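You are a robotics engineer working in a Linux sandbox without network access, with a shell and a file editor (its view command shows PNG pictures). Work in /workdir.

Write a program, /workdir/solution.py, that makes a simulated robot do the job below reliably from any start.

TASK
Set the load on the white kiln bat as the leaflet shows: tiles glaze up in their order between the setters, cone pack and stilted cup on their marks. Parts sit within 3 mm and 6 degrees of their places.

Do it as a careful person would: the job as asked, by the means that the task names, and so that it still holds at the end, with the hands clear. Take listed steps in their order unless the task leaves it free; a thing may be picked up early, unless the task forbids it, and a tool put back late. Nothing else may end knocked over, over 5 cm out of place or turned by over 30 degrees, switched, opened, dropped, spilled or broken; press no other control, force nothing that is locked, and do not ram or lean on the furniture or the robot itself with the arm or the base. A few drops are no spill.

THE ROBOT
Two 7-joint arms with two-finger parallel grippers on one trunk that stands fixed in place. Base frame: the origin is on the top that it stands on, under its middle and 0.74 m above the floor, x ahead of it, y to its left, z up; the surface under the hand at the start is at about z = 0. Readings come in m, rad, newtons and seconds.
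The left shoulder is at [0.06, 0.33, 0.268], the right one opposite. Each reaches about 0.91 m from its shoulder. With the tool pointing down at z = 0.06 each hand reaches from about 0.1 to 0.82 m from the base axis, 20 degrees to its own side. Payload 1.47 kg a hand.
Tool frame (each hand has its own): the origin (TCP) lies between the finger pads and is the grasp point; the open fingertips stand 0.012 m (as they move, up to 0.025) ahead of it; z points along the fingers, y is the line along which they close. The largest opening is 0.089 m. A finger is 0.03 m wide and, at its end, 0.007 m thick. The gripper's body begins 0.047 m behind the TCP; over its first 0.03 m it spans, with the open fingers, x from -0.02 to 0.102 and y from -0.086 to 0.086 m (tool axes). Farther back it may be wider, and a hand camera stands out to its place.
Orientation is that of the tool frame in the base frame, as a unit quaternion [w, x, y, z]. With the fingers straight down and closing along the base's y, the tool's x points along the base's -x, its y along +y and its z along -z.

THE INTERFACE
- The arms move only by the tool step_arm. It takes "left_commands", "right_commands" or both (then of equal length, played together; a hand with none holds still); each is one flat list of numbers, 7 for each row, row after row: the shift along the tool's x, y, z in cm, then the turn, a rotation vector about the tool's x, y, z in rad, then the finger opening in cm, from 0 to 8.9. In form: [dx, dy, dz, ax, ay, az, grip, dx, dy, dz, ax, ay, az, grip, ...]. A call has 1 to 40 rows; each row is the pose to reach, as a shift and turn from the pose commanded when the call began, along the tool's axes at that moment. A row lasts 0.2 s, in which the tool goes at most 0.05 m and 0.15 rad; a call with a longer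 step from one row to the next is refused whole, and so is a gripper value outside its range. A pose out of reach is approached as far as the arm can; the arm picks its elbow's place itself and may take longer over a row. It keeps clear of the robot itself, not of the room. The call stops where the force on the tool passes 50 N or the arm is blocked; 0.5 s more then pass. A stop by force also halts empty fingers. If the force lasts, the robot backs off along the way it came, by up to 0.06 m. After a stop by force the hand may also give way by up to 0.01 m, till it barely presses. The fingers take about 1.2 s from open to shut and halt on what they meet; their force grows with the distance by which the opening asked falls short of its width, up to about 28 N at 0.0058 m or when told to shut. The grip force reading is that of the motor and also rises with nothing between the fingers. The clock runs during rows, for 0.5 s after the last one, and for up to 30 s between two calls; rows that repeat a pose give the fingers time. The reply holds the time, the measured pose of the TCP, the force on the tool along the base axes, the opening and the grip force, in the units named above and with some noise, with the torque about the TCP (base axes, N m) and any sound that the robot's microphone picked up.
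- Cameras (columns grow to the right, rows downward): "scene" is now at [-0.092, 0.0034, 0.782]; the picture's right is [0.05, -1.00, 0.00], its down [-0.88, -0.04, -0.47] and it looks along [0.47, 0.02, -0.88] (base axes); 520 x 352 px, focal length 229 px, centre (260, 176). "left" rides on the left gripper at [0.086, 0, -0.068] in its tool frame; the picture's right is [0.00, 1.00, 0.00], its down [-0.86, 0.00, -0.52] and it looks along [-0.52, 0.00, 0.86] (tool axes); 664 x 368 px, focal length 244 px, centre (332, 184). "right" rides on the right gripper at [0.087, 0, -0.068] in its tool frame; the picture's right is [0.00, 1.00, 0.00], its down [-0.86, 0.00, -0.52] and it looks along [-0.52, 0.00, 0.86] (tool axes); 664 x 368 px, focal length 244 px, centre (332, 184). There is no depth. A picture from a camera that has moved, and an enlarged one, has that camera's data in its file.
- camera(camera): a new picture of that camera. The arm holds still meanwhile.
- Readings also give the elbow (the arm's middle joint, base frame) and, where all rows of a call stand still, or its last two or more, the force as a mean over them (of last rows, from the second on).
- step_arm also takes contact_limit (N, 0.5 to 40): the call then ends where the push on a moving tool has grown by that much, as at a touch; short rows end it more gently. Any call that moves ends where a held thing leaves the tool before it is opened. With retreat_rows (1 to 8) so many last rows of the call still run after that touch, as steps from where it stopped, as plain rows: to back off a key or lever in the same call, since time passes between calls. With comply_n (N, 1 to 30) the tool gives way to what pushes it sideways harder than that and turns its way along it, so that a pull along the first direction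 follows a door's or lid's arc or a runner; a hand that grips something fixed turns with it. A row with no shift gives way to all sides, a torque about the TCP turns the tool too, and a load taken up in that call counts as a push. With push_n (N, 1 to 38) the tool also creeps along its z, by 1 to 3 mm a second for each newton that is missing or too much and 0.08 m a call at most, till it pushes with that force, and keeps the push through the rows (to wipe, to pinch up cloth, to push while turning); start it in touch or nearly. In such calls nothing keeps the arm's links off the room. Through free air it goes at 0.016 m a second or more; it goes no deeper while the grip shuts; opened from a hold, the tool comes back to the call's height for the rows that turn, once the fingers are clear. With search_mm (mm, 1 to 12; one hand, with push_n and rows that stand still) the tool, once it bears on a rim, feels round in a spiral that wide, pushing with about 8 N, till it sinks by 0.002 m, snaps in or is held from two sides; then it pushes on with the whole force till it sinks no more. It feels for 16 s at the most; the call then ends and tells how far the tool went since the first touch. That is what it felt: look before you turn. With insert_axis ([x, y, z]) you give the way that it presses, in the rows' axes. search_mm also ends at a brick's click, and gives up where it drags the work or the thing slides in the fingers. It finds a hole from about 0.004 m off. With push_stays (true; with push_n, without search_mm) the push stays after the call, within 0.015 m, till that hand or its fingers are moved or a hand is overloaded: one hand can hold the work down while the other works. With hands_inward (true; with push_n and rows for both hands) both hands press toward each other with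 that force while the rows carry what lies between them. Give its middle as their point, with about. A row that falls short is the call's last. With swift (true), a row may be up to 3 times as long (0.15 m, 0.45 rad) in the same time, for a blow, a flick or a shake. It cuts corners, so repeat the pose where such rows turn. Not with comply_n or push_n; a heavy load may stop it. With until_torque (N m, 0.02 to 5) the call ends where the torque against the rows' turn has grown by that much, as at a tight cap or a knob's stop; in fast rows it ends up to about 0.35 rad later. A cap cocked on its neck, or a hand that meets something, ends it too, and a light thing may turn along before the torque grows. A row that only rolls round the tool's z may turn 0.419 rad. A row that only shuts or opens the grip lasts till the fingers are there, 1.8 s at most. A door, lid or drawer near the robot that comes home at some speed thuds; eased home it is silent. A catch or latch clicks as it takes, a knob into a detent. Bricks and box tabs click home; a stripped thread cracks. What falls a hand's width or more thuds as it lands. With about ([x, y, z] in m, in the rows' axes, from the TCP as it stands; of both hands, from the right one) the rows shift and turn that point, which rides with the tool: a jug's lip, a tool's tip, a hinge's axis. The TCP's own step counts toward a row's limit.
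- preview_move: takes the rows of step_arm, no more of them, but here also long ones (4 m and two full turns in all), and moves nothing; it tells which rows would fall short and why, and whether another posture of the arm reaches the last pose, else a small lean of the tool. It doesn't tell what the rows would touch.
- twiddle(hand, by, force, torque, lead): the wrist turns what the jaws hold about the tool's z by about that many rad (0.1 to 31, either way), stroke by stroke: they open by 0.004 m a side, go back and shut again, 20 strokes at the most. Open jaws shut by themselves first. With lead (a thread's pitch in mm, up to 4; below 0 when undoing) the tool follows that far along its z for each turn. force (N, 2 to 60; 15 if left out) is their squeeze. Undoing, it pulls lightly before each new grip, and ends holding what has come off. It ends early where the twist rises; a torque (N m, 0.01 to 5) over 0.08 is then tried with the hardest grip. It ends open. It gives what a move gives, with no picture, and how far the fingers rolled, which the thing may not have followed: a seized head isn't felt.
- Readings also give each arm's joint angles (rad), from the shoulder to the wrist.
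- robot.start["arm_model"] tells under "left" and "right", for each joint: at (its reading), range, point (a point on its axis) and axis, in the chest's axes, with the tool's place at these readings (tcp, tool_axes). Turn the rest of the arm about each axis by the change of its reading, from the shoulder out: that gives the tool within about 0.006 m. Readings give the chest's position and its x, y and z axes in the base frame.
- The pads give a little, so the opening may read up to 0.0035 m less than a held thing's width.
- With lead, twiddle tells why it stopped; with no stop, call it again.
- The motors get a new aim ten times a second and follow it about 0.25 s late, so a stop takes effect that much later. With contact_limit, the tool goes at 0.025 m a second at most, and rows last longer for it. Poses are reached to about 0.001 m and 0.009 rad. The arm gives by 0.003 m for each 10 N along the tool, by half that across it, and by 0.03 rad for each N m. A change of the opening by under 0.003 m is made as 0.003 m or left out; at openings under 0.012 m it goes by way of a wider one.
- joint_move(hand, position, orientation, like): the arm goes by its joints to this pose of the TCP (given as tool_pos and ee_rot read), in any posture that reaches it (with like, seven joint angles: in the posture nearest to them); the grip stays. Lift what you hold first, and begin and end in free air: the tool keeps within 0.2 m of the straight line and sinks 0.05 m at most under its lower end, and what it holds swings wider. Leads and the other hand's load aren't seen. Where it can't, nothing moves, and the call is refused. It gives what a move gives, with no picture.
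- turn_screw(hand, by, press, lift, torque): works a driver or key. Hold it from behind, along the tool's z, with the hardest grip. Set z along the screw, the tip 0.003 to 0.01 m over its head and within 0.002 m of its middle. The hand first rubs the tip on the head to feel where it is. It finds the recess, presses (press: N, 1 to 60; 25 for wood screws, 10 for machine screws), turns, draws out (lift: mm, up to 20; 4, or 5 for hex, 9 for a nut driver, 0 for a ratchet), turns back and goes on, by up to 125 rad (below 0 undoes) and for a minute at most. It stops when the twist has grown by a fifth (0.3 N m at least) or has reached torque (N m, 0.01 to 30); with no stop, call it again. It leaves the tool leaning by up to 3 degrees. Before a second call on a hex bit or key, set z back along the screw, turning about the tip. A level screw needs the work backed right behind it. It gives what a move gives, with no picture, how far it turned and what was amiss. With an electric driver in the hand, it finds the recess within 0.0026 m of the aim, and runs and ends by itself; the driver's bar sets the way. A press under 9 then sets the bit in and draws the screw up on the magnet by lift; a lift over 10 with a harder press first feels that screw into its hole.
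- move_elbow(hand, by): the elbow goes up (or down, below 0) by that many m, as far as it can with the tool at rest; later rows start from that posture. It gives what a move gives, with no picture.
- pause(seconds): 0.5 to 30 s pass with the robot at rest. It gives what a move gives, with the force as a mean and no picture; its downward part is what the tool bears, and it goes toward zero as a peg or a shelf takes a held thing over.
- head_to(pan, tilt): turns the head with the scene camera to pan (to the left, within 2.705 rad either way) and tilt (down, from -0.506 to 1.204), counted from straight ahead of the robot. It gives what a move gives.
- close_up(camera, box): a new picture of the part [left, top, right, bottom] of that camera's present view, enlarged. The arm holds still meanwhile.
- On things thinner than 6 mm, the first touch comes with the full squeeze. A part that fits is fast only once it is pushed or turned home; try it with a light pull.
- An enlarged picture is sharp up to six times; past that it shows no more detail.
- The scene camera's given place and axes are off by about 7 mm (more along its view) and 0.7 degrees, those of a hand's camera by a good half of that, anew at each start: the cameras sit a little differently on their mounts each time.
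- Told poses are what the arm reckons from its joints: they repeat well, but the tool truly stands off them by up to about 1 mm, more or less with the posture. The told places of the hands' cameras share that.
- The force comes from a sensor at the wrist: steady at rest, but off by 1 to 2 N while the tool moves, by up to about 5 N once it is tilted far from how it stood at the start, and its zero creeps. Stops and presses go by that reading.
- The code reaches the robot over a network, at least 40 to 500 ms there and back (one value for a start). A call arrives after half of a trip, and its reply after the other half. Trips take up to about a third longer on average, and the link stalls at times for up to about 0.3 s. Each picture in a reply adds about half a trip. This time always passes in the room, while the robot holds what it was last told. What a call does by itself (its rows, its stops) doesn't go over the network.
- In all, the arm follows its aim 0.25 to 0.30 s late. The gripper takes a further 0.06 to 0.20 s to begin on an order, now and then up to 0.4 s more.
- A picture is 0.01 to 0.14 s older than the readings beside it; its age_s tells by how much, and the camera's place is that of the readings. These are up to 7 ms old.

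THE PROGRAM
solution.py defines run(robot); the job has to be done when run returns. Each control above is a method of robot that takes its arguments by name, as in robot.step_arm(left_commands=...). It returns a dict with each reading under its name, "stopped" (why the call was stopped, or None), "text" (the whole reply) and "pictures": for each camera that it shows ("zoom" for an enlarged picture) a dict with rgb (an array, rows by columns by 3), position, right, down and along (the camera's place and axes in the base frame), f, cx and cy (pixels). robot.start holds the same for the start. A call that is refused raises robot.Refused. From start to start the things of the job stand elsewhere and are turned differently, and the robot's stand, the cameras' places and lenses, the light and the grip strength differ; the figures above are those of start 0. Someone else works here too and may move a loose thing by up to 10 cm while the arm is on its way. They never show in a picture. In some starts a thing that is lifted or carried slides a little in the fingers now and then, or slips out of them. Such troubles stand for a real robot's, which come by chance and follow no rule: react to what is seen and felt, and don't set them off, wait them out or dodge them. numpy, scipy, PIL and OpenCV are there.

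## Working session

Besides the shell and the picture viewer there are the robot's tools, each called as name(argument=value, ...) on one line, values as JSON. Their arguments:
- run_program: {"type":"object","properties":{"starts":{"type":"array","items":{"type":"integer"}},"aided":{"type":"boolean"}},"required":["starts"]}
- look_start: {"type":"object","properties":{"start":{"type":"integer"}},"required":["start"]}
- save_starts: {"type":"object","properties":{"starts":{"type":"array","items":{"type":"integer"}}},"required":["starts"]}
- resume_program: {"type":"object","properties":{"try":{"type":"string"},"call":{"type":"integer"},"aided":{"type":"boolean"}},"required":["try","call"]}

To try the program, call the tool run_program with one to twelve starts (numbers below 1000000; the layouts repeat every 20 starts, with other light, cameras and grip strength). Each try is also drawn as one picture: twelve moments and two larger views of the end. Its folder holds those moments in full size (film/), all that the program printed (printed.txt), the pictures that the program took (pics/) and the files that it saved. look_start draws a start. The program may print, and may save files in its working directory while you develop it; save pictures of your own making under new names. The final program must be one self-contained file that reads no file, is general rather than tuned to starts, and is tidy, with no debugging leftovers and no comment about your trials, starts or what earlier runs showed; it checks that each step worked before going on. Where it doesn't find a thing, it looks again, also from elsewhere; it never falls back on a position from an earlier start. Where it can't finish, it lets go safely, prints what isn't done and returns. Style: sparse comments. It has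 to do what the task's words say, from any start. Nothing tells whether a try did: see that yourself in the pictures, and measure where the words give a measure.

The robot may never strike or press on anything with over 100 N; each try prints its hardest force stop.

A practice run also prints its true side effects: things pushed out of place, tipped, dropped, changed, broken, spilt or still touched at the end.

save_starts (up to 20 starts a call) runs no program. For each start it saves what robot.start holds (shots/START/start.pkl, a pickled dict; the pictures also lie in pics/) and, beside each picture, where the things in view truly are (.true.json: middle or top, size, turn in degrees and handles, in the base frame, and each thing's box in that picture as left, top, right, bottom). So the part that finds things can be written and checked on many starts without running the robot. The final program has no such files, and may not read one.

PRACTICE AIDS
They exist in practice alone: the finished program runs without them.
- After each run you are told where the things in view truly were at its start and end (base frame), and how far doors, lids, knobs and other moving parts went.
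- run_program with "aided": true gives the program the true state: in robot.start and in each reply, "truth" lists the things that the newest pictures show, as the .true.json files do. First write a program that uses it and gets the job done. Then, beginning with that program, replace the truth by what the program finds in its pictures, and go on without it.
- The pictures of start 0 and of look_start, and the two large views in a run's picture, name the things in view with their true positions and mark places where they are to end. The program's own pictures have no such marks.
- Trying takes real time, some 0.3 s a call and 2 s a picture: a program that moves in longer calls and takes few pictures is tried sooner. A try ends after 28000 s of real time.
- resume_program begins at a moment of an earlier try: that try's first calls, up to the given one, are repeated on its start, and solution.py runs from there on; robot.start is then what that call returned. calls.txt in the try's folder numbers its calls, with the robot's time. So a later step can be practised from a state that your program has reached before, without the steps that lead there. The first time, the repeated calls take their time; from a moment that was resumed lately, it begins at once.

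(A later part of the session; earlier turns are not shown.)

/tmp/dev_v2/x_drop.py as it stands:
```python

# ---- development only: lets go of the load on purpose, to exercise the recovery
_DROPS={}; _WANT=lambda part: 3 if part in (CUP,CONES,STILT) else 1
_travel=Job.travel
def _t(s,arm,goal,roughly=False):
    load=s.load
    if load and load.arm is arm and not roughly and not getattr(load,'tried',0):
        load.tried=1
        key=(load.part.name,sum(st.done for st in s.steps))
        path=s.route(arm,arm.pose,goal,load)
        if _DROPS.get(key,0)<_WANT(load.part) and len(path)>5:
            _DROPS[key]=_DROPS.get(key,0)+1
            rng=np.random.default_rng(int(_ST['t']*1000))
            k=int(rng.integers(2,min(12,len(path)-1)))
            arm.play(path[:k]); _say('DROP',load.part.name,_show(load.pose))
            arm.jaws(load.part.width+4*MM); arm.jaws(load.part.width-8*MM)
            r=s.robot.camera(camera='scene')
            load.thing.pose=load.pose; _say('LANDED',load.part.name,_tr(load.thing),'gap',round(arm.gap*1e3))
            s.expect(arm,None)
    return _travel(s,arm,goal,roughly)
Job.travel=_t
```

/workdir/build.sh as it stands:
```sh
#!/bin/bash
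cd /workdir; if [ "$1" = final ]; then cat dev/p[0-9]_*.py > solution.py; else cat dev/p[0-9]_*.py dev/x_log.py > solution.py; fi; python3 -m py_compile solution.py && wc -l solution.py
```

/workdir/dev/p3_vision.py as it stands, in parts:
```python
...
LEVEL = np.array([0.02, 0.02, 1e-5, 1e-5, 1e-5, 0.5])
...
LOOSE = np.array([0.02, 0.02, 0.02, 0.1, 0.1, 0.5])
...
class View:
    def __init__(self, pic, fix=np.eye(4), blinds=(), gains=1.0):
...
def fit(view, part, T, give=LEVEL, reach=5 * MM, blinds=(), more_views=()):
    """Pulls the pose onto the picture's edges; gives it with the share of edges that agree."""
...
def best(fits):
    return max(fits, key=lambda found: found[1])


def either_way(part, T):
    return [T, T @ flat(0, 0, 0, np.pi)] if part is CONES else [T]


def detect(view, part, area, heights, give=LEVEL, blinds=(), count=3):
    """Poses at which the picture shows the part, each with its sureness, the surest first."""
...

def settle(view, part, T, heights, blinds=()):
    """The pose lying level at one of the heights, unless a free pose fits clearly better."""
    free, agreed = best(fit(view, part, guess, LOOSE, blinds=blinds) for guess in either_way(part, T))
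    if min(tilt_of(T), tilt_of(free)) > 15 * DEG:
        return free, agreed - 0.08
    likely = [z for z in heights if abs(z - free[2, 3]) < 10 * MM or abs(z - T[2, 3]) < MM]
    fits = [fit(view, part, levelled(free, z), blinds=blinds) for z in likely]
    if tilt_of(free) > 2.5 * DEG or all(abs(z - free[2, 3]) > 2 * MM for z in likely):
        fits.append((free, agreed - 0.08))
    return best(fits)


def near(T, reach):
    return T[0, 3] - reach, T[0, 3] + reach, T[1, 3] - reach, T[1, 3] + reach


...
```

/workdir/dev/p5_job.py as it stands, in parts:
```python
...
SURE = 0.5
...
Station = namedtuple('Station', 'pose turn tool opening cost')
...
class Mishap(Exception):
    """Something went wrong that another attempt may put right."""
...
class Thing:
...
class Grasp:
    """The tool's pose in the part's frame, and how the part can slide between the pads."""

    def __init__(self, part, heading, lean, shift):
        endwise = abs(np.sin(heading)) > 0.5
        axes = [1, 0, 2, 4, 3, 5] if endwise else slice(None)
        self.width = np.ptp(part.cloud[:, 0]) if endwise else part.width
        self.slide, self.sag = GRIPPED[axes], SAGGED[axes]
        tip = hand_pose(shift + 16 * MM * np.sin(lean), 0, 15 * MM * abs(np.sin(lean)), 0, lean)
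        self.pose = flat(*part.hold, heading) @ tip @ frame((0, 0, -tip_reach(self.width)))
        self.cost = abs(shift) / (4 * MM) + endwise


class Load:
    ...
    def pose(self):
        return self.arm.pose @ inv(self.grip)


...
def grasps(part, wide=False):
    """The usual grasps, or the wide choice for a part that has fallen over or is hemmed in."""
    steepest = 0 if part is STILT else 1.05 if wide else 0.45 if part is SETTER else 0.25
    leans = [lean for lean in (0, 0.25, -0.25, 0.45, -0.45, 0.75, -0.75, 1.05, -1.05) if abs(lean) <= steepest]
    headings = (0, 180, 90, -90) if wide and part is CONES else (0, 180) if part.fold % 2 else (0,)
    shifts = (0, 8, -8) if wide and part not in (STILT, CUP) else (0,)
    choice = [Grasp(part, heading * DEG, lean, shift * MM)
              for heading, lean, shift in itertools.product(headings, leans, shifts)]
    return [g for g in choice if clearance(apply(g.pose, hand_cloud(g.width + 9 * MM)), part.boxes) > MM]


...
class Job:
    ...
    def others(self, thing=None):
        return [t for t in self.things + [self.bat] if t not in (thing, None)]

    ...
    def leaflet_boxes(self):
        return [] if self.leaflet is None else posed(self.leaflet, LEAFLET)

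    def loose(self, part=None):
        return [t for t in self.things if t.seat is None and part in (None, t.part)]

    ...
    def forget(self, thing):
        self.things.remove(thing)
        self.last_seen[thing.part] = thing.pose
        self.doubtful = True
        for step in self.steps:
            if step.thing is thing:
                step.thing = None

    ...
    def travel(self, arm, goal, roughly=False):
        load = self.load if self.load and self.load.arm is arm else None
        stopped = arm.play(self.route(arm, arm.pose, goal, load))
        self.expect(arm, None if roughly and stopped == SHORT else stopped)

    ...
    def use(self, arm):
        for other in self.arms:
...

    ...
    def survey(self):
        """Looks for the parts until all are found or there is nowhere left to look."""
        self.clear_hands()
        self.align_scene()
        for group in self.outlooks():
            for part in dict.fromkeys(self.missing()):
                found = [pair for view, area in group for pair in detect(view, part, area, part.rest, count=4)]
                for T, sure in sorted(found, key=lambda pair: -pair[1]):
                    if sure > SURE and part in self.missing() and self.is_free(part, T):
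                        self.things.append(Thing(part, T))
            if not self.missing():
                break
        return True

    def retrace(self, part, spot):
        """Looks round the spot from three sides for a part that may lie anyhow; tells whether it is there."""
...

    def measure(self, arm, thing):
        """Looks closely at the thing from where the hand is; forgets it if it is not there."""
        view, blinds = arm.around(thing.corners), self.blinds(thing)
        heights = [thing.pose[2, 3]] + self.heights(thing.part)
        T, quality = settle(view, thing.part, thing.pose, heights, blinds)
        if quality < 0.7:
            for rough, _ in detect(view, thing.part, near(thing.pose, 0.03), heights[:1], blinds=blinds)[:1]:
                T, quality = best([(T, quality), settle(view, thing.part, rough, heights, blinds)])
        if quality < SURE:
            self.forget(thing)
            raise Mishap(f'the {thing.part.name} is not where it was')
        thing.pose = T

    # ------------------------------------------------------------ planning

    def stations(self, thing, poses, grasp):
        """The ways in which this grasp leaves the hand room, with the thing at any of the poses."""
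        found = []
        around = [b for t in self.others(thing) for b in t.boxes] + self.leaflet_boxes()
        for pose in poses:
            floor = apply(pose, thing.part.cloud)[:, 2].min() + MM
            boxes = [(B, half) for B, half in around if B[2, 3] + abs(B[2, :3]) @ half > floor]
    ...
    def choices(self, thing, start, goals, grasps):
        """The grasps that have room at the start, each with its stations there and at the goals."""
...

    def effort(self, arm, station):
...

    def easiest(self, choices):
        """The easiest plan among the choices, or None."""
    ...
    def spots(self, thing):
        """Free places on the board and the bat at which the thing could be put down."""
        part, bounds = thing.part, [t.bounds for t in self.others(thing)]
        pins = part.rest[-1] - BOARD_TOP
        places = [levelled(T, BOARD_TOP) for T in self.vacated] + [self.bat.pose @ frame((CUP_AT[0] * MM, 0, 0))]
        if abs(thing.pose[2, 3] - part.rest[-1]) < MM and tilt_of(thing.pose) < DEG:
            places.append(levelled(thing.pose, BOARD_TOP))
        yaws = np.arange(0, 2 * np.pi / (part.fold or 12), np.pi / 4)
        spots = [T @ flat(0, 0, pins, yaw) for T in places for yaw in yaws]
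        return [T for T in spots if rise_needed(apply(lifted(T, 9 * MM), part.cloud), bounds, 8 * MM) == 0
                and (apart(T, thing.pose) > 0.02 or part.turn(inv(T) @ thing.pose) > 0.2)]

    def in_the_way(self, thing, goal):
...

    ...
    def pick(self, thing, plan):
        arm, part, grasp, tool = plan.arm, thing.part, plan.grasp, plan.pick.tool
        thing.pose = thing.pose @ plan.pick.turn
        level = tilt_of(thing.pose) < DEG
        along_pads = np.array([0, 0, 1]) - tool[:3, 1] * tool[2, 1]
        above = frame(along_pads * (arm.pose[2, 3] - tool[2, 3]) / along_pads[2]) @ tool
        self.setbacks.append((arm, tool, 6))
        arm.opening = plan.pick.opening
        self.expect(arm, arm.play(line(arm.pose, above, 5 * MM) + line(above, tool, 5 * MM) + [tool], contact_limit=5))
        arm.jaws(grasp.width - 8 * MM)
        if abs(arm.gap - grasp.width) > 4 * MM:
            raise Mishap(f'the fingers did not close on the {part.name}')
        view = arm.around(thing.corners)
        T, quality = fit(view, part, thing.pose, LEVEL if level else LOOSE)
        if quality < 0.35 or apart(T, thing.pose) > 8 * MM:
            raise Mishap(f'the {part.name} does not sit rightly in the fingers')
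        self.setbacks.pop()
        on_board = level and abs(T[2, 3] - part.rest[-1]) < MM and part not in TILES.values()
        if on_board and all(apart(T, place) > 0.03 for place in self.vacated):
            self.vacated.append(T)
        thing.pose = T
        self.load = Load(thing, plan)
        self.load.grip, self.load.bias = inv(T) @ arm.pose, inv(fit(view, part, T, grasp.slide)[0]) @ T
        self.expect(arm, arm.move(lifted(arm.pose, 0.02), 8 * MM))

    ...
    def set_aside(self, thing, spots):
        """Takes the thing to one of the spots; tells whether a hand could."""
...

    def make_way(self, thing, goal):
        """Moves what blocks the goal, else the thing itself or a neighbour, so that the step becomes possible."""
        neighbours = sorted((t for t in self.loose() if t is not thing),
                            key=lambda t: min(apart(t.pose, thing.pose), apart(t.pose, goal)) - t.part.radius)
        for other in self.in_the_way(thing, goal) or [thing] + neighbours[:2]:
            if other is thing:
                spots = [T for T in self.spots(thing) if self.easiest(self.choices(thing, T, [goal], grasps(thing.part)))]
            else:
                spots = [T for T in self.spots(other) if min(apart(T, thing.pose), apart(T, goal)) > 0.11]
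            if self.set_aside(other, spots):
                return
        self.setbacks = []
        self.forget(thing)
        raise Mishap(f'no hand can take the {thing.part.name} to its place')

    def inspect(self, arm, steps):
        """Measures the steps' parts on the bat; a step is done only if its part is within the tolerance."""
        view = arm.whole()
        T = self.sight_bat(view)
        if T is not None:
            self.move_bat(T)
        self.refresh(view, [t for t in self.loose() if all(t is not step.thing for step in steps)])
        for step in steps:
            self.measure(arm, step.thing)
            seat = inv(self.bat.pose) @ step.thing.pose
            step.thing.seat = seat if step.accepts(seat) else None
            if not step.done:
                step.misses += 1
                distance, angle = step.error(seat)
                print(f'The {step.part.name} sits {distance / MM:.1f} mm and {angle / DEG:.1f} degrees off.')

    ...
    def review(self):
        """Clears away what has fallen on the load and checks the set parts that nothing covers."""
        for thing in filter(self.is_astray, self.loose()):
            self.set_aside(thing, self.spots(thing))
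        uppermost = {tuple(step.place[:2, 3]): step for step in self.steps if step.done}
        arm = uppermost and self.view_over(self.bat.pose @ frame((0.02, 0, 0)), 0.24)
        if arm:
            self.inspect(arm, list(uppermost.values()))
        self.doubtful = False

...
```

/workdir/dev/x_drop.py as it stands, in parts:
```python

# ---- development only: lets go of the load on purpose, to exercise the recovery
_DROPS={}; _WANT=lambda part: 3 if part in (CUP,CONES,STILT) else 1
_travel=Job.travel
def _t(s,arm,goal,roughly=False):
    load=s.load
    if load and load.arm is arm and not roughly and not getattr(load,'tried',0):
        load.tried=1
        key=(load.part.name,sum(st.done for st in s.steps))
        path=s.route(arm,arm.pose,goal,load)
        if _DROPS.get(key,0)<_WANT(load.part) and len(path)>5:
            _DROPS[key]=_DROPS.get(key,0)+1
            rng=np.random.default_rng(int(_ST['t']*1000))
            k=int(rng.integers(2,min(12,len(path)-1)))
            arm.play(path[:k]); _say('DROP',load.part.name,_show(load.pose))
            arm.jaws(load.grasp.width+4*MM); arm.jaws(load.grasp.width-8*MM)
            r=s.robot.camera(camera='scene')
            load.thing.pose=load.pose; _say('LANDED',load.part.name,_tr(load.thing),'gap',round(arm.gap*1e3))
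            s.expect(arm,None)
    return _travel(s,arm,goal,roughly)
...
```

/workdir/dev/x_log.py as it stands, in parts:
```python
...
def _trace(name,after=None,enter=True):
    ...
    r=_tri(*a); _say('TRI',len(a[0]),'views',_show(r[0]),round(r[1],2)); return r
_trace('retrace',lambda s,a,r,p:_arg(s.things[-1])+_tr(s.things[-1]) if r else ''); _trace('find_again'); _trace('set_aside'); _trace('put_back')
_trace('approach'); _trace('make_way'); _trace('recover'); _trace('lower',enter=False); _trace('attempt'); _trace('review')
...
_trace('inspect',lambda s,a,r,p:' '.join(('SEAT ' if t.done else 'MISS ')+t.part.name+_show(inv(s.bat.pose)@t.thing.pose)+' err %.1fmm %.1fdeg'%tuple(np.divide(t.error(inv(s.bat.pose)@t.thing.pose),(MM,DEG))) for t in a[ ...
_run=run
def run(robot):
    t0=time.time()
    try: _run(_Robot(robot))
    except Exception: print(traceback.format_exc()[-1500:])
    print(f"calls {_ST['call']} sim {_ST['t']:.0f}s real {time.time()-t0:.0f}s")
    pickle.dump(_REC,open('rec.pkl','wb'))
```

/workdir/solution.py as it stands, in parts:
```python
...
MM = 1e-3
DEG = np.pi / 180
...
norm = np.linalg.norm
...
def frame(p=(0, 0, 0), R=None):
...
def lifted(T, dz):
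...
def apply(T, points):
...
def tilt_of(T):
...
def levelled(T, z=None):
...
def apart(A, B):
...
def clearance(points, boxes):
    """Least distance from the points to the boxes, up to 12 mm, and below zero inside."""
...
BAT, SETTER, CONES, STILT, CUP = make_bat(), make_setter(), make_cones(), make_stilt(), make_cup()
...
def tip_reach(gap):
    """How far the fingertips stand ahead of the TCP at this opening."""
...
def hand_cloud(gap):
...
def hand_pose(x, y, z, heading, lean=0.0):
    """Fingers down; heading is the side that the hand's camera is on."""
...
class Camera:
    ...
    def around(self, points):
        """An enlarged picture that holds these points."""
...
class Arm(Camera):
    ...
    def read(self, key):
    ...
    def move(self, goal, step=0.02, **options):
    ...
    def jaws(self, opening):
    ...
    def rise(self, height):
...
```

```bash
cd /workdir; cat > dev/sub.py <<'E'
def sub(path, pairs):
    path='/workdir/dev/'+path; s=open(path).read()
    for a,b in pairs:
        assert s.count(a)==1,(path,a[:70],s.count(a))
        s=s.replace(a,b)
    open(path,'w').write(s)
def between(path,a,b,new):
    path='/workdir/dev/'+path; s=open(path).read()
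    assert s.count(a)==1,(a,s.count(a)); i=s.index(a); j=s.index(b,i+1)
    open(path,'w').write(s[:i]+new+s[j:])
E
cd dev; python3 - <<'E'
from sub import *
between('p3_vision.py','def settle(','def near(','''def settle(views, part, guesses, heights, blinds):
    """The pose lying level at one of the heights, unless a free pose fits clearly better."""
    fits = []
    for guess in guesses:
        free, agreed = fit(views[0], part, guess, LOOSE, 5 * MM, blinds, views[1:])
        likely = [z for z in heights if min(tilt_of(guess), tilt_of(free)) < 15 * DEG
                  and (abs(z - free[2, 3]) < 10 * MM or abs(z - guess[2, 3]) < MM)]
        fits += [fit(views[0], part, levelled(free, z), LEVEL, 5 * MM, blinds, views[1:]) for z in likely]
        if tilt_of(free) > 2.5 * DEG or all(abs(z - free[2, 3]) > 2 * MM for z in likely):
            fits.append((free, agreed - 0.08))
    return best(fits)


''')
between('p5_job.py','    def measure(self','    # ------------------------------------------------------------ planning','''    def measure(self, arm, thing):
        """Looks closely at the thing from where the hand is; forgets it if it is not there."""
        part, views, blinds = thing.part, [arm.around(thing.corners)], self.blinds(thing)
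        heights = self.heights(part) + [thing.pose[2, 3]] * (apart(thing.pose, self.bat.pose) < 0.1)
        guesses = either_way(part, thing.pose) if thing.seat is None else [thing.pose]
        T, quality = settle(views, part, guesses, heights, blinds)
        if quality < 0.7:
            for rough, _ in detect(views[0], part, near(thing.pose, 0.03), [thing.pose[2, 3]], blinds=blinds)[:1]:
                T, quality = best([(T, quality), settle(views, part, [rough], heights, blinds)])
        if quality < SURE:
            self.forget(thing)
            raise Mishap(f'the {part.name} is not where it was')
        thing.pose = T

''')
sub('p5_job.py',[
("            self.things.append(Thing(part, T))\n        return sure > 0.73","            self.things.append(Thing(part, settle(views, part, either_way(part, T), self.heights(part), blinds)[0]))\n        return sure > 0.73"),
("T, quality = fit(view, part, thing.pose, LEVEL if level else LOOSE)","T, quality = fit(view, part, thing.pose, LEVEL if level else grasp.slide)"),
("lifted(T, 9 * MM), part.cloud), bounds, 8 * MM) == 0","lifted(T, 12 * MM), part.cloud), bounds, 8 * MM) == 0"),
("    def __init__(self, part, heading, lean, shift):","    def __init__(self, part, heading, lean, shift, lift):"),
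("0, 15 * MM * abs(np.sin(lean)), 0, lean)","0, lift + 15 * MM * abs(np.sin(lean)), 0, lean)"),
("self.cost = abs(shift) / (4 * MM) + endwise","self.cost = abs(shift) / (4 * MM) + lift / MM + endwise"),
("""    shifts = (0, 8, -8) if wide and part not in (STILT, CUP) else (0,)
    choice = [Grasp(part, heading * DEG, lean, shift * MM)
              for heading, lean, shift in itertools.product(headings, leans, shifts)]
""","""    shifts = (0, 8, -8) if wide and part not in (STILT, CUP) else (0,)
    choice = [Grasp(part, heading * DEG, lean, shift * MM, lift * MM)
              for heading, lean, shift, lift in itertools.product(headings, leans, shifts, (0, 3.5)[:1 + wide])]
"""),
("""        for thing in filter(self.is_astray, self.loose()):
            self.set_aside(thing, self.spots(thing))
""","""        for thing in filter(self.is_astray, self.loose()):
            if not self.set_aside(thing, self.spots(thing)):
                self.drag(thing)
"""),
])
between('p5_job.py','    def make_way(self','    def inspect(self','''    def drag(self, thing):
        """Draws a part that no grasp fits off its support with the shut fingertips, or lays it on its back."""
        cloud = apply(thing.pose, thing.part.cloud)
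        boxes = [b for t in self.others(thing) for b in t.boxes] + self.leaflet_boxes()
        touch = cloud.mean(0)
        touch[2] = cloud[norm(cloud[:, :2] - touch[:2], axis=1) < 14 * MM, 2].max()
        downhill = np.arctan2(thing.pose[1, 2], thing.pose[0, 2]) + np.pi * (tilt_of(thing.pose) > 75 * DEG)
        options = []
        for aside, heading in itertools.product(np.arange(-3, 5) * np.pi / 4, np.arange(12) * np.pi / 6):
            way = frame(0.03 * np.array([np.cos(downhill + aside), np.sin(downhill + aside), 0]))
            tool = hand_pose(*touch, heading) @ frame((0, 0, -tip_reach(0)))
            room = min(clearance(apply(T, hand_cloud(0)), boxes) for T in (tool, way @ tool))
            blocked = max(5 * MM - clearance(apply(lifted(way, 6 * MM), cloud), boxes), 0) / MM
            station = Station(thing.pose, way, tool, 0, blocked + 8 * np.sin(tilt_of(thing.pose)) * abs(aside))
            options += [(arm, station) for arm in self.arms if room > 2 * MM]
        arm, station = min(options, key=lambda option: self.effort(*option), default=(None, None))
        if arm and self.effort(arm, station) < 45:
            self.use(arm)
            self.setbacks.append((arm, station.tool, 6))
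            arm.opening = 0
            self.travel(arm, lifted(station.tool, 0.03))
            arm.jaws(0)
            arm.move(lifted(station.tool, -0.01), 3 * MM, contact_limit=2.5)
            arm.move(station.turn @ arm.pose, 4 * MM, push_n=3)
            arm.rise(0.05)
        self.forget(thing)
        raise Mishap(f'no hand can take the {thing.part.name} as it lies')

    def make_way(self, thing, goal):
        """Moves what blocks the goal, else the thing itself or a neighbour, so that the step becomes possible."""
        def gap(other):
            return min(apart(other.pose, thing.pose), apart(other.pose, goal)) - other.part.radius - thing.part.radius

        def helps(other, spot):
            if other is thing:
                return self.easiest(self.choices(thing, spot, [goal], grasps(thing.part)))
            return gap(Thing(other.part, spot)) > 0.05

        neighbours = sorted((t for t in self.loose() if t is not thing and gap(t) < 0.03), key=gap)
        for other in self.in_the_way(thing, goal) or [thing] + neighbours:
            if self.set_aside(other, [spot for spot in self.spots(other) if helps(other, spot)]):
                return
        self.setbacks = []
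        self.drag((self.in_the_way(thing, goal) + [thing])[0])

''')
sub('x_log.py',[("_trace('put_back')","_trace('put_back'); _trace('drag')")])
sub('x_drop.py',[("3 if part in (CUP,CONES,STILT) else 1","2 if part in (CUP,CONES,STILT) else 1"),
("and not getattr(load,'tried',0):","and not getattr(load,'tried',0) and not s.doubtful and any(st.thing is load.thing for st in s.steps):")])
E
cd ..; cat > dev/drops.sh <<'E'
#!/bin/bash
cd /workdir; for d in $(ls -d runs/$1_start* | sort -t t -k3 -n); do echo "== $d"; grep -E "< retrace.* t[1-9][0-9]+( |$)|< retrace False|> drag|> make_way|> put_back|\] +! (attempt|review|find_again)|MISS|REFUSED" $d/log.txt | grep -v "slipped" | sed -E -e 's/^\[ *([0-9]+) +[0-9.]+\] */\1 /' -e 's/ t0\.0\)/)/g' -e 's/SEAT[^M]*//' -e 's/\.[0-9]([,) ])/\1/g' -e 's/ cpu.*//' | cut -c1-${2:-130} | head -${3:-14}; done
E
cat dev/p[0-9]_*.py dev/x_log.py dev/x_drop.py > solution.py; python3 dev/t9.py | head -8; python3 -c "
exec(open('/workdir/dev/dbg.py').read()); print(tip_reach(0), tip_reach(.05))"
```

```text
blue tile 3 54
setter 5 54
cone pack 6 216
stilt 2 4
cup 3 18
0 blu:r1 set:r2 yel:l1 set:l2 gre:l1 set:l1 pin:l1 con:l2 sti:r3 cup:r2 1.0
1 blu:r1 set:r2 yel:r1 set:l1 gre:l1 set:l1 pin:l1 con:l2 sti:r3 cup:r2 1.0
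2 blu:r1 set:l1 yel:l1 set:l1 gre:l1 set:r1 pin:l1 con:l2 sti:l4 cup:r2 0.9
0.024258639865002145 0.022621288467691472
```

run_program(starts=[1,5,9,14,17,18], aided=true)

```text
start 1: the program ran to its end; ended at 78 s after 31 calls; force stops 0; side effects: none; picture: runs/019_start1/film.png
truly, at the start (base frame, m): test kiln bat middle [0.249, 0.021, 0.022], turned -84.0 degrees; blue unfired tile middle [0.401, -0.083, 0.026], turned -84.0 degrees; tile setter middle [0.208, 0.258, 0.035], turned -80.0 degrees; yellow unfired tile middle [0.393, -0.004, 0.026], turned -84.0 degrees; tile setter middle [0.336, 0.282, 0.035], turned -90.0 degrees; green unfired tile middle [0.376, 0.155, 0.026], turned -84.0 degrees; tile setter middle [0.259, -0.219, 0.035], turned -79.0 degrees; pink unfired tile middle [0.384, 0.076, 0.026], turned -84.0 degrees; witness cone pack middle [0.421, -0.167, 0.041], turned -84.0 degrees; three point stilt middle [0.352, -0.174, 0.02], turned -84.0 degrees; teal unfired cup middle [0.407, -0.254, 0.036], turned -84.0 degrees; kiln load leaflet middle [0.59, 0.046, 0.133], turned -91.0 degrees; kiln load ware board middle [0.301, 0.027, 0.01], turned -84.0 degrees; teal t-shirt middle [0.268, -0.465, 0.035], its own corners (two of the hem, then the upper outer ends) [[0.188, -0.459, 0.002], [0.267, -0.439, 0.001], [0.286, -0.563, 0.001], [0.208, -0.391, 0.003]], the middle of its top edge [0.361, -0.517, 0.002], 18% lying open
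truly, at the end (base frame, m): test kiln bat middle [0.249, 0.021, 0.022], turned -84.0 degrees; blue unfired tile middle [0.401, -0.083, 0.026], turned -84.0 degrees; tile setter middle [0.208, 0.258, 0.035], turned -80.0 degrees; yellow unfired tile middle [0.393, -0.004, 0.026], turned -84.0 degrees; tile setter middle [0.336, 0.282, 0.035], turned -90.0 degrees; green unfired tile middle [0.376, 0.155, 0.026], turned -84.0 degrees; tile setter middle [0.259, -0.219, 0.035], turned -79.0 degrees; pink unfired tile middle [0.384, 0.076, 0.026], turned -84.0 degrees; witness cone pack middle [0.421, -0.167, 0.041], turned -84.0 degrees; three point stilt middle [0.352, -0.174, 0.02], turned -84.0 degrees; teal unfired cup middle [0.407, -0.254, 0.036], turned -84.0 degrees; kiln load ware board middle [0.301, 0.027, 0.01], turned -84.0 degrees; kiln load leaflet middle [0.59, 0.046, 0.133], turned -91.0 degrees; blue towel middle [0.327, 0.491, 0.019], its own corners [[0.384, 0.573, 0.001], [0.434, 0.426, 0.002], [0.338, 0.416, 0.029], [0.213, 0.531, 0.001]], 25% lying open; teal t-shirt middle [0.268, -0.465, 0.035], its own corners (two of the hem, then the upper outer ends) [[0.188, -0.459, 0.002], [0.267, -0.439, 0.001], [0.286, -0.563, 0.001], [0.208, -0.391, 0.003]], the middle of its top edge [0.361, -0.517, 0.002], 18% lying open
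Traceback (most recent call last):
  File "solution.py", line 1688, in run
    try: _run(_Robot(robot))
         ~~~~^^^^^^^^^^^^^^^
  File "solution.py", line 1578, in run
    job.do()
    ~~~~~~^^
  File "solution.py", line 1570, in do
    self.persist(step.part.name, self.advance, self.steps[:count])
    ~~~~~~~~~~~~^^^^^^^^^^^^^^^^^^^^^^^^^^^^^^^^^^^^^^^^^^^^^^^^^^
  File "solution.py", line 1556, in persist
    if action(*args):
       ~~~~~~^^^^^^^
  File "solution.py", line 1514, in advance
    self.attempt(step)
    ~~~~~~~~~~~~^^^^^^
  File "solution.py", line 1656, in g
    try: r=f(s,*a,**k)
           ~^^^^^^^^^^
  File "solution.py", line 1485, in attempt
    plan = not self.in_the_way(thing, goal) and self.approach(thing, [goal])
                                                ~~~~~~~~~~~~~^^^^^^^^^^^^^^^
  File "solution.py", line 1656, in g
    try: r=f(s,*a,**k)
           ~^^^^^^^^^^
  File "solution.py", line 1305, in approach
    self.measure(arm, thing)
    ~~~~~~~~~~~~^^^^^^^^^^^^
  File "solution.py", line 1656, in g
    try: r=f(s,*a,**k)
           ~^^^^^^^^^^
  File "solution.py", line 1203, in measure
    heights = self.heights(part) + [thing.pose[2, 3]] * (apart(thing.pose, self.bat.pose) < 0.1)
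                                   ~~~~~~~~~~~~~~~~~~~^~~~~~~~~~~~~~~~~~~~~~~~~~~~~~~~~~~~~~~~~~
TypeError: can't multiply sequence by non-int of type 'numpy.bool'

calls 31 sim 78s real 43s

start 5: the program ran to its end; ended at 81 s after 31 calls; force stops 0; side effects: none; picture: runs/019_start5/film.png
truly, at the start (base frame, m): test kiln bat middle [0.307, 0.13, 0.022], turned -92.0 degrees; blue unfired tile middle [0.442, 0.005, 0.026], turned -92.0 degrees; tile setter middle [0.301, 0.371, 0.035], turned -88.0 degrees; yellow unfired tile middle [0.446, 0.085, 0.026], turned -92.0 degrees; tile setter middle [0.452, 0.418, 0.035], turned -15.0 degrees; green unfired tile middle [0.452, 0.245, 0.026], turned -92.0 degrees; tile setter middle [0.282, -0.109, 0.035], turned -87.0 degrees; pink unfired tile middle [0.449, 0.165, 0.026], turned -92.0 degrees; witness cone pack middle [0.449, -0.08, 0.041], turned -92.0 degrees; three point stilt middle [0.38, -0.078, 0.02], turned -92.0 degrees; teal unfired cup middle [0.423, -0.164, 0.036], turned -92.0 degrees; kiln load leaflet middle [0.627, 0.088, 0.133], turned -89.0 degrees; kiln load ware board middle [0.359, 0.128, 0.01], turned -92.0 degrees
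truly, at the end (base frame, m): test kiln bat middle [0.307, 0.13, 0.022], turned -92.0 degrees; blue unfired tile middle [0.442, 0.005, 0.026], turned -92.0 degrees; tile setter middle [0.301, 0.371, 0.035], turned -88.0 degrees; yellow unfired tile middle [0.446, 0.085, 0.026], turned -92.0 degrees; tile setter middle [0.452, 0.418, 0.035], turned -15.0 degrees; green unfired tile middle [0.452, 0.245, 0.026], turned -92.0 degrees; tile setter middle [0.282, -0.109, 0.035], turned -87.0 degrees; pink unfired tile middle [0.449, 0.165, 0.026], turned -92.0 degrees; witness cone pack middle [0.449, -0.08, 0.041], turned -92.0 degrees; three point stilt middle [0.38, -0.078, 0.02], turned -92.0 degrees; teal unfired cup middle [0.423, -0.164, 0.036], turned -92.0 degrees; kiln load ware board middle [0.359, 0.128, 0.01], turned -92.0 degrees; kiln load leaflet middle [0.627, 0.088, 0.133], turned -89.0 degrees; folded teal t-shirt middle [0.155, -0.618, 0.031], turned -89.0 degrees; teal t-shirt middle [0.318, -0.365, 0.035], its own corners (two of the hem, then the upper outer ends) [[0.238, -0.359, 0.002], [0.317, -0.339, 0.001], [0.336, -0.463, 0.001], [0.258, -0.292, 0.003]], the middle of its top edge [0.411, -0.417, 0.002], 18% lying open; folded teal t-shirt middle [0.163, -0.613, 0.01], turned -91.0 degrees
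Traceback (most recent call last):
  File "solution.py", line 1688, in run
    try: _run(_Robot(robot))
         ~~~~^^^^^^^^^^^^^^^
  File "solution.py", line 1578, in run
    job.do()
    ~~~~~~^^
  File "solution.py", line 1570, in do
    self.persist(step.part.name, self.advance, self.steps[:count])
    ~~~~~~~~~~~~^^^^^^^^^^^^^^^^^^^^^^^^^^^^^^^^^^^^^^^^^^^^^^^^^^
  File "solution.py", line 1556, in persist
    if action(*args):
       ~~~~~~^^^^^^^
  File "solution.py", line 1514, in advance
    self.attempt(step)
    ~~~~~~~~~~~~^^^^^^
  File "solution.py", line 1656, in g
    try: r=f(s,*a,**k)
           ~^^^^^^^^^^
  File "solution.py", line 1485, in attempt
    plan = not self.in_the_way(thing, goal) and self.approach(thing, [goal])
                                                ~~~~~~~~~~~~~^^^^^^^^^^^^^^^
  File "solution.py", line 1656, in g
    try: r=f(s,*a,**k)
           ~^^^^^^^^^^
  File "solution.py", line 1305, in approach
    self.measure(arm, thing)
    ~~~~~~~~~~~~^^^^^^^^^^^^
  File "solution.py", line 1656, in g
    try: r=f(s,*a,**k)
           ~^^^^^^^^^^
  File "solution.py", line 1203, in measure
    heights = self.heights(part) + [thing.pose[2, 3]] * (apart(thing.pose, self.bat.pose) < 0.1)
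                                   ~~~~~~~~~~~~~~~~~~~^~~~~~~~~~~~~~~~~~~~~~~~~~~~~~~~~~~~~~~~~~
TypeError: can't multiply sequence by non-int of type 'numpy.bool'

calls 31 sim 80s real 43s

start 9: the program ran to its end; ended at 84 s after 31 calls; force stops 0; side effects: none; picture: runs/019_start9/film.png
truly, at the start (base frame, m): test kiln bat middle [0.258, 0.031, 0.022], turned -88.0 degrees; blue unfired tile middle [0.403, -0.083, 0.026], turned -88.0 degrees; tile setter middle [0.224, 0.236, 0.035], turned 27.0 degrees; yellow unfired tile middle [0.4, -0.003, 0.026], turned -88.0 degrees; tile setter middle [0.363, 0.285, 0.035], turned -94.0 degrees; green unfired tile middle [0.394, 0.156, 0.026], turned -88.0 degrees; tile setter middle [0.251, -0.209, 0.035], turned -83.0 degrees; pink unfired tile middle [0.397, 0.076, 0.026], turned -88.0 degrees; witness cone pack middle [0.416, -0.168, 0.041], turned -88.0 degrees; three point stilt middle [0.347, -0.17, 0.02], turned -88.0 degrees; teal unfired cup middle [0.388, -0.264, 0.036], turned 152.0 degrees; kiln load ware board middle [0.31, 0.033, 0.01], turned -88.0 degrees; kiln load leaflet middle [0.581, -0.04, 0.133], turned -93.0 degrees; teal t-shirt middle [0.268, -0.465, 0.035], its own corners (two of the hem, then the upper outer ends) [[0.188, -0.459, 0.002], [0.267, -0.439, 0.001], [0.286, -0.563, 0.001], [0.208, -0.392, 0.003]], the middle of its top edge [0.361, -0.517, 0.002], 18% lying open
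truly, at the end (base frame, m): test kiln bat middle [0.258, 0.031, 0.022], turned -88.0 degrees; blue unfired tile middle [0.403, -0.083, 0.026], turned -88.0 degrees; tile setter middle [0.224, 0.236, 0.035], turned 27.0 degrees; yellow unfired tile middle [0.4, -0.003, 0.026], turned -88.0 degrees; tile setter middle [0.363, 0.285, 0.035], turned -94.0 degrees; green unfired tile middle [0.394, 0.156, 0.026], turned -88.0 degrees; tile setter middle [0.251, -0.209, 0.035], turned -83.0 degrees; pink unfired tile middle [0.397, 0.076, 0.026], turned -88.0 degrees; witness cone pack middle [0.416, -0.168, 0.041], turned -88.0 degrees; three point stilt middle [0.347, -0.17, 0.02], turned -88.0 degrees; teal unfired cup middle [0.388, -0.264, 0.036], turned 152.0 degrees; kiln load ware board middle [0.31, 0.033, 0.01], turned -88.0 degrees; kiln load leaflet middle [0.581, -0.04, 0.133], turned -93.0 degrees; blue towel middle [0.327, 0.491, 0.019], its own corners [[0.384, 0.573, 0.001], [0.434, 0.426, 0.002], [0.338, 0.416, 0.029], [0.213, 0.531, 0.001]], 25% lying open; teal t-shirt middle [0.268, -0.465, 0.035], its own corners (two of the hem, then the upper outer ends) [[0.188, -0.459, 0.002], [0.267, -0.439, 0.001], [0.286, -0.563, 0.001], [0.208, -0.392, 0.003]], the middle of its top edge [0.361, -0.517, 0.002], 18% lying open
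Traceback (most recent call last):
  File "solution.py", line 1688, in run
    try: _run(_Robot(robot))
         ~~~~^^^^^^^^^^^^^^^
  File "solution.py", line 1578, in run
    job.do()
    ~~~~~~^^
  File "solution.py", line 1570, in do
    self.persist(step.part.name, self.advance, self.steps[:count])
    ~~~~~~~~~~~~^^^^^^^^^^^^^^^^^^^^^^^^^^^^^^^^^^^^^^^^^^^^^^^^^^
  File "solution.py", line 1556, in persist
    if action(*args):
       ~~~~~~^^^^^^^
  File "solution.py", line 1514, in advance
    self.attempt(step)
    ~~~~~~~~~~~~^^^^^^
  File "solution.py", line 1656, in g
    try: r=f(s,*a,**k)
           ~^^^^^^^^^^
  File "solution.py", line 1485, in attempt
    plan = not self.in_the_way(thing, goal) and self.approach(thing, [goal])
                                                ~~~~~~~~~~~~~^^^^^^^^^^^^^^^
  File "solution.py", line 1656, in g
    try: r=f(s,*a,**k)
           ~^^^^^^^^^^
  File "solution.py", line 1305, in approach
    self.measure(arm, thing)
    ~~~~~~~~~~~~^^^^^^^^^^^^
  File "solution.py", line 1656, in g
    try: r=f(s,*a,**k)
           ~^^^^^^^^^^
  File "solution.py", line 1203, in measure
    heights = self.heights(part) + [thing.pose[2, 3]] * (apart(thing.pose, self.bat.pose) < 0.1)
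                                   ~~~~~~~~~~~~~~~~~~~^~~~~~~~~~~~~~~~~~~~~~~~~~~~~~~~~~~~~~~~~~
TypeError: can't multiply sequence by non-int of type 'numpy.bool'

calls 31 sim 82s real 38s

start 14: the program ran to its end; ended at 98 s after 31 calls; force stops 0; side effects: none; picture: runs/019_start14/film.png
truly, at the start (base frame, m): test kiln bat middle [0.282, 0.135, 0.022], turned 116.0 degrees; blue unfired tile middle [0.439, 0.011, 0.026], turned -89.0 degrees; tile setter middle [0.277, 0.368, 0.035], turned -85.0 degrees; yellow unfired tile middle [0.438, 0.091, 0.026], turned -89.0 degrees; tile setter middle [0.398, 0.423, 0.035], turned 79.0 degrees; green unfired tile middle [0.435, 0.251, 0.026], turned -89.0 degrees; tile setter middle [0.286, -0.112, 0.035], turned -84.0 degrees; pink unfired tile middle [0.437, 0.171, 0.026], turned -89.0 degrees; witness cone pack middle [0.451, -0.074, 0.041], turned -89.0 degrees; three point stilt middle [0.382, -0.075, 0.02], turned -89.0 degrees; teal unfired cup middle [0.429, -0.159, 0.036], turned -89.0 degrees; kiln load leaflet middle [0.631, 0.131, 0.133], turned -86.0 degrees; kiln load ware board middle [0.349, 0.129, 0.01], turned -89.0 degrees
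truly, at the end (base frame, m): test kiln bat middle [0.282, 0.135, 0.022], turned 116.0 degrees; blue unfired tile middle [0.439, 0.011, 0.026], turned -89.0 degrees; tile setter middle [0.277, 0.368, 0.035], turned -85.0 degrees; yellow unfired tile middle [0.438, 0.091, 0.026], turned -89.0 degrees; tile setter middle [0.398, 0.423, 0.035], turned 79.0 degrees; green unfired tile middle [0.435, 0.251, 0.026], turned -89.0 degrees; tile setter middle [0.286, -0.112, 0.035], turned -84.0 degrees; pink unfired tile middle [0.437, 0.171, 0.026], turned -89.0 degrees; witness cone pack middle [0.451, -0.074, 0.041], turned -89.0 degrees; three point stilt middle [0.382, -0.075, 0.02], turned -89.0 degrees; teal unfired cup middle [0.429, -0.159, 0.036], turned -89.0 degrees; kiln load ware board middle [0.349, 0.129, 0.01], turned -89.0 degrees; kiln load leaflet middle [0.631, 0.131, 0.133], turned -86.0 degrees; blue towel middle [0.377, 0.591, 0.019], its own corners [[0.434, 0.673, 0.001], [0.484, 0.526, 0.002], [0.388, 0.516, 0.029], [0.263, 0.631, 0.001]], 25% lying open; teal t-shirt middle [0.318, -0.365, 0.035], its own corners (two of the hem, then the upper outer ends) [[0.238, -0.359, 0.002], [0.317, -0.339, 0.001], [0.336, -0.463, 0.001], [0.258, -0.291, 0.003]], the middle of its top edge [0.411, -0.417, 0.002], 18% lying open
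Traceback (most recent call last):
  File "solution.py", line 1688, in run
    try: _run(_Robot(robot))
         ~~~~^^^^^^^^^^^^^^^
  File "solution.py", line 1578, in run
    job.do()
    ~~~~~~^^
  File "solution.py", line 1570, in do
    self.persist(step.part.name, self.advance, self.steps[:count])
    ~~~~~~~~~~~~^^^^^^^^^^^^^^^^^^^^^^^^^^^^^^^^^^^^^^^^^^^^^^^^^^
  File "solution.py", line 1556, in persist
    if action(*args):
       ~~~~~~^^^^^^^
  File "solution.py", line 1514, in advance
    self.attempt(step)
    ~~~~~~~~~~~~^^^^^^
  File "solution.py", line 1656, in g
    try: r=f(s,*a,**k)
           ~^^^^^^^^^^
  File "solution.py", line 1485, in attempt
    plan = not self.in_the_way(thing, goal) and self.approach(thing, [goal])
                                                ~~~~~~~~~~~~~^^^^^^^^^^^^^^^
  File "solution.py", line 1656, in g
    try: r=f(s,*a,**k)
           ~^^^^^^^^^^
  File "solution.py", line 1305, in approach
    self.measure(arm, thing)
    ~~~~~~~~~~~~^^^^^^^^^^^^
  File "solution.py", line 1656, in g
    try: r=f(s,*a,**k)
           ~^^^^^^^^^^
  File "solution.py", line 1203, in measure
    heights = self.heights(part) + [thing.pose[2, 3]] * (apart(thing.pose, self.bat.pose) < 0.1)
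                                   ~~~~~~~~~~~~~~~~~~~^~~~~~~~~~~~~~~~~~~~~~~~~~~~~~~~~~~~~~~~~~
TypeError: can't multiply sequence by non-int of type 'numpy.bool'

calls 31 sim 95s real 45s

start 17: the program ran to its end; ended at 76 s after 31 calls; force stops 0; side effects: none; picture: runs/019_start17/film.png
truly, at the start (base frame, m): test kiln bat middle [0.25, 0.015, 0.022], turned -91.0 degrees; blue unfired tile middle [0.387, -0.108, 0.026], turned -91.0 degrees; tile setter middle [0.238, 0.255, 0.035], turned -87.0 degrees; yellow unfired tile middle [0.389, -0.028, 0.026], turned -91.0 degrees; tile setter middle [0.38, 0.304, 0.035], turned 20.0 degrees; green unfired tile middle [0.392, 0.132, 0.026], turned -91.0 degrees; tile setter middle [0.229, -0.225, 0.035], turned -86.0 degrees; pink unfired tile middle [0.39, 0.052, 0.026], turned -91.0 degrees; witness cone pack middle [0.393, -0.175, 0.041], turned -5.0 degrees; three point stilt middle [0.327, -0.192, 0.02], turned -91.0 degrees; teal unfired cup middle [0.388, -0.286, 0.036], turned 44.0 degrees; kiln load leaflet middle [0.554, -0.002, 0.133], turned -91.0 degrees; kiln load ware board middle [0.302, 0.014, 0.01], turned -91.0 degrees; teal t-shirt middle [0.268, -0.465, 0.035], its own corners (two of the hem, then the upper outer ends) [[0.188, -0.459, 0.002], [0.267, -0.439, 0.001], [0.286, -0.563, 0.001], [0.208, -0.391, 0.003]], the middle of its top edge [0.361, -0.517, 0.002], 18% lying open; blue towel middle [0.327, 0.491, 0.019], its own corners [[0.384, 0.573, 0.001], [0.434, 0.426, 0.002], [0.338, 0.416, 0.029], [0.213, 0.531, 0.001]], 25% lying open
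truly, at the end (base frame, m): test kiln bat middle [0.25, 0.015, 0.022], turned -91.0 degrees; blue unfired tile middle [0.387, -0.108, 0.026], turned -91.0 degrees; tile setter middle [0.238, 0.255, 0.035], turned -87.0 degrees; yellow unfired tile middle [0.389, -0.028, 0.026], turned -91.0 degrees; tile setter middle [0.38, 0.304, 0.035], turned 20.0 degrees; green unfired tile middle [0.392, 0.132, 0.026], turned -91.0 degrees; tile setter middle [0.229, -0.225, 0.035], turned -86.0 degrees; pink unfired tile middle [0.39, 0.052, 0.026], turned -91.0 degrees; witness cone pack middle [0.393, -0.175, 0.041], turned -5.0 degrees; three point stilt middle [0.327, -0.192, 0.02], turned -91.0 degrees; teal unfired cup middle [0.388, -0.286, 0.036], turned 44.0 degrees; kiln load ware board middle [0.302, 0.014, 0.01], turned -91.0 degrees; kiln load leaflet middle [0.554, -0.002, 0.133], turned -91.0 degrees; blue towel middle [0.327, 0.491, 0.019], its own corners [[0.384, 0.573, 0.001], [0.434, 0.426, 0.002], [0.338, 0.416, 0.029], [0.213, 0.531, 0.001]], 25% lying open; teal t-shirt middle [0.268, -0.465, 0.035], its own corners (two of the hem, then the upper outer ends) [[0.188, -0.459, 0.002], [0.267, -0.439, 0.001], [0.286, -0.563, 0.001], [0.208, -0.391, 0.003]], the middle of its top edge [0.361, -0.517, 0.002], 18% lying open
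Traceback (most recent call last):
  File "solution.py", line 1688, in run
    try: _run(_Robot(robot))
         ~~~~^^^^^^^^^^^^^^^
  File "solution.py", line 1578, in run
    job.do()
    ~~~~~~^^
  File "solution.py", line 1570, in do
    self.persist(step.part.name, self.advance, self.steps[:count])
    ~~~~~~~~~~~~^^^^^^^^^^^^^^^^^^^^^^^^^^^^^^^^^^^^^^^^^^^^^^^^^^
  File "solution.py", line 1556, in persist
    if action(*args):
       ~~~~~~^^^^^^^
  File "solution.py", line 1514, in advance
    self.attempt(step)
    ~~~~~~~~~~~~^^^^^^
  File "solution.py", line 1656, in g
    try: r=f(s,*a,**k)
           ~^^^^^^^^^^
  File "solution.py", line 1485, in attempt
    plan = not self.in_the_way(thing, goal) and self.approach(thing, [goal])
                                                ~~~~~~~~~~~~~^^^^^^^^^^^^^^^
  File "solution.py", line 1656, in g
    try: r=f(s,*a,**k)
           ~^^^^^^^^^^
  File "solution.py", line 1305, in approach
    self.measure(arm, thing)
    ~~~~~~~~~~~~^^^^^^^^^^^^
  File "solution.py", line 1656, in g
    try: r=f(s,*a,**k)
           ~^^^^^^^^^^
  File "solution.py", line 1203, in measure
    heights = self.heights(part) + [thing.pose[2, 3]] * (apart(thing.pose, self.bat.pose) < 0.1)
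                                   ~~~~~~~~~~~~~~~~~~~^~~~~~~~~~~~~~~~~~~~~~~~~~~~~~~~~~~~~~~~~~
TypeError: can't multiply sequence by non-int of type 'numpy.bool'

calls 31 sim 76s real 42s

start 18: the program ran to its end; ended at 108 s after 41 calls; force stops 0; side effects: none; picture: runs/019_start18/film.png
truly, at the start (base frame, m): test kiln bat middle [0.233, 0.12, 0.022], turned -88.0 degrees; blue unfired tile middle [0.377, 0.005, 0.026], turned -88.0 degrees; tile setter middle [0.208, 0.359, 0.035], turned -84.0 degrees; yellow unfired tile middle [0.374, 0.085, 0.026], turned -88.0 degrees; tile setter middle [0.338, 0.414, 0.035], turned 27.0 degrees; green unfired tile middle [0.368, 0.245, 0.026], turned -88.0 degrees; tile setter middle [0.225, -0.121, 0.035], turned -83.0 degrees; pink unfired tile middle [0.371, 0.165, 0.026], turned -88.0 degrees; witness cone pack middle [0.39, -0.08, 0.041], turned -88.0 degrees; three point stilt middle [0.321, -0.082, 0.02], turned -88.0 degrees; teal unfired cup middle [0.382, -0.166, 0.036], turned -82.0 degrees; kiln load leaflet middle [0.576, 0.212, 0.133], turned -88.0 degrees; blue towel middle [0.327, 0.591, 0.019], its own corners [[0.384, 0.673, 0.001], [0.434, 0.526, 0.002], [0.338, 0.516, 0.029], [0.213, 0.631, 0.001]], 25% lying open; kiln load ware board middle [0.285, 0.122, 0.01], turned -88.0 degrees
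truly, at the end (base frame, m): test kiln bat middle [0.233, 0.12, 0.022], turned -88.0 degrees; blue unfired tile middle [0.377, 0.005, 0.026], turned -88.0 degrees; tile setter middle [0.208, 0.359, 0.035], turned -84.0 degrees; yellow unfired tile middle [0.374, 0.085, 0.026], turned -88.0 degrees; tile setter middle [0.338, 0.414, 0.035], turned 27.0 degrees; green unfired tile middle [0.368, 0.245, 0.026], turned -88.0 degrees; tile setter middle [0.225, -0.121, 0.035], turned -83.0 degrees; pink unfired tile middle [0.371, 0.165, 0.026], turned -88.0 degrees; witness cone pack middle [0.39, -0.08, 0.041], turned -88.0 degrees; three point stilt middle [0.321, -0.082, 0.02], turned -88.0 degrees; teal unfired cup middle [0.382, -0.166, 0.036], turned -82.0 degrees; kiln load ware board middle [0.285, 0.122, 0.01], turned -88.0 degrees; kiln load leaflet middle [0.576, 0.212, 0.133], turned -88.0 degrees; blue towel middle [0.327, 0.591, 0.019], its own corners [[0.384, 0.673, 0.001], [0.434, 0.526, 0.002], [0.338, 0.516, 0.029], [0.213, 0.631, 0.001]], 25% lying open; teal t-shirt middle [0.268, -0.365, 0.035], its own corners (two of the hem, then the upper outer ends) [[0.188, -0.359, 0.002], [0.267, -0.339, 0.001], [0.286, -0.463, 0.001], [0.208, -0.292, 0.003]], the middle of its top edge [0.361, -0.417, 0.002], 18% lying open
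Traceback (most recent call last):
  File "solution.py", line 1688, in run
    try: _run(_Robot(robot))
         ~~~~^^^^^^^^^^^^^^^
  File "solution.py", line 1578, in run
    job.do()
    ~~~~~~^^
  File "solution.py", line 1570, in do
    self.persist(step.part.name, self.advance, self.steps[:count])
    ~~~~~~~~~~~~^^^^^^^^^^^^^^^^^^^^^^^^^^^^^^^^^^^^^^^^^^^^^^^^^^
  File "solution.py", line 1556, in persist
    if action(*args):
       ~~~~~~^^^^^^^
  File "solution.py", line 1514, in advance
    self.attempt(step)
    ~~~~~~~~~~~~^^^^^^
  File "solution.py", line 1656, in g
    try: r=f(s,*a,**k)
           ~^^^^^^^^^^
  File "solution.py", line 1485, in attempt
    plan = not self.in_the_way(thing, goal) and self.approach(thing, [goal])
                                                ~~~~~~~~~~~~~^^^^^^^^^^^^^^^
  File "solution.py", line 1656, in g
    try: r=f(s,*a,**k)
           ~^^^^^^^^^^
  File "solution.py", line 1305, in approach
    self.measure(arm, thing)
    ~~~~~~~~~~~~^^^^^^^^^^^^
  File "solution.py", line 1656, in g
    try: r=f(s,*a,**k)
           ~^^^^^^^^^^
  File "solution.py", line 1203, in measure
    heights = self.heights(part) + [thing.pose[2, 3]] * (apart(thing.pose, self.bat.pose) < 0.1)
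                                   ~~~~~~~~~~~~~~~~~~~^~~~~~~~~~~~~~~~~~~~~~~~~~~~~~~~~~~~~~~~~~
TypeError: can't multiply sequence by non-int of type 'numpy.bool'

calls 41 sim 108s real 48s
```

```bash
cd /workdir/dev; python3 - <<'E'
from sub import *
sub('p5_job.py',[("heights = self.heights(part) + [thing.pose[2, 3]] * (apart(thing.pose, self.bat.pose) < 0.1)","heights = self.heights(part) + ([thing.pose[2, 3]] if apart(thing.pose, self.bat.pose) < 0.1 else [])")])
sub('x_log.py',[("print(traceback.format_exc()[-1500:])","print(traceback.format_exc()[-420:])"),
("_run=run\n","_run=run\n_print=print\ndef print(*a,**k):\n    if 'file' in k or 'slipped' not in str(a) or '_DROPS' not in globals(): _print(*a,**k)\n")])
E
cd ..; cat dev/p[0-9]_*.py dev/x_log.py dev/x_drop.py > solution.py; python3 -m pyflakes solution.py 2>&1 | head
```

```text
python3.13: No module named pyflakes
```

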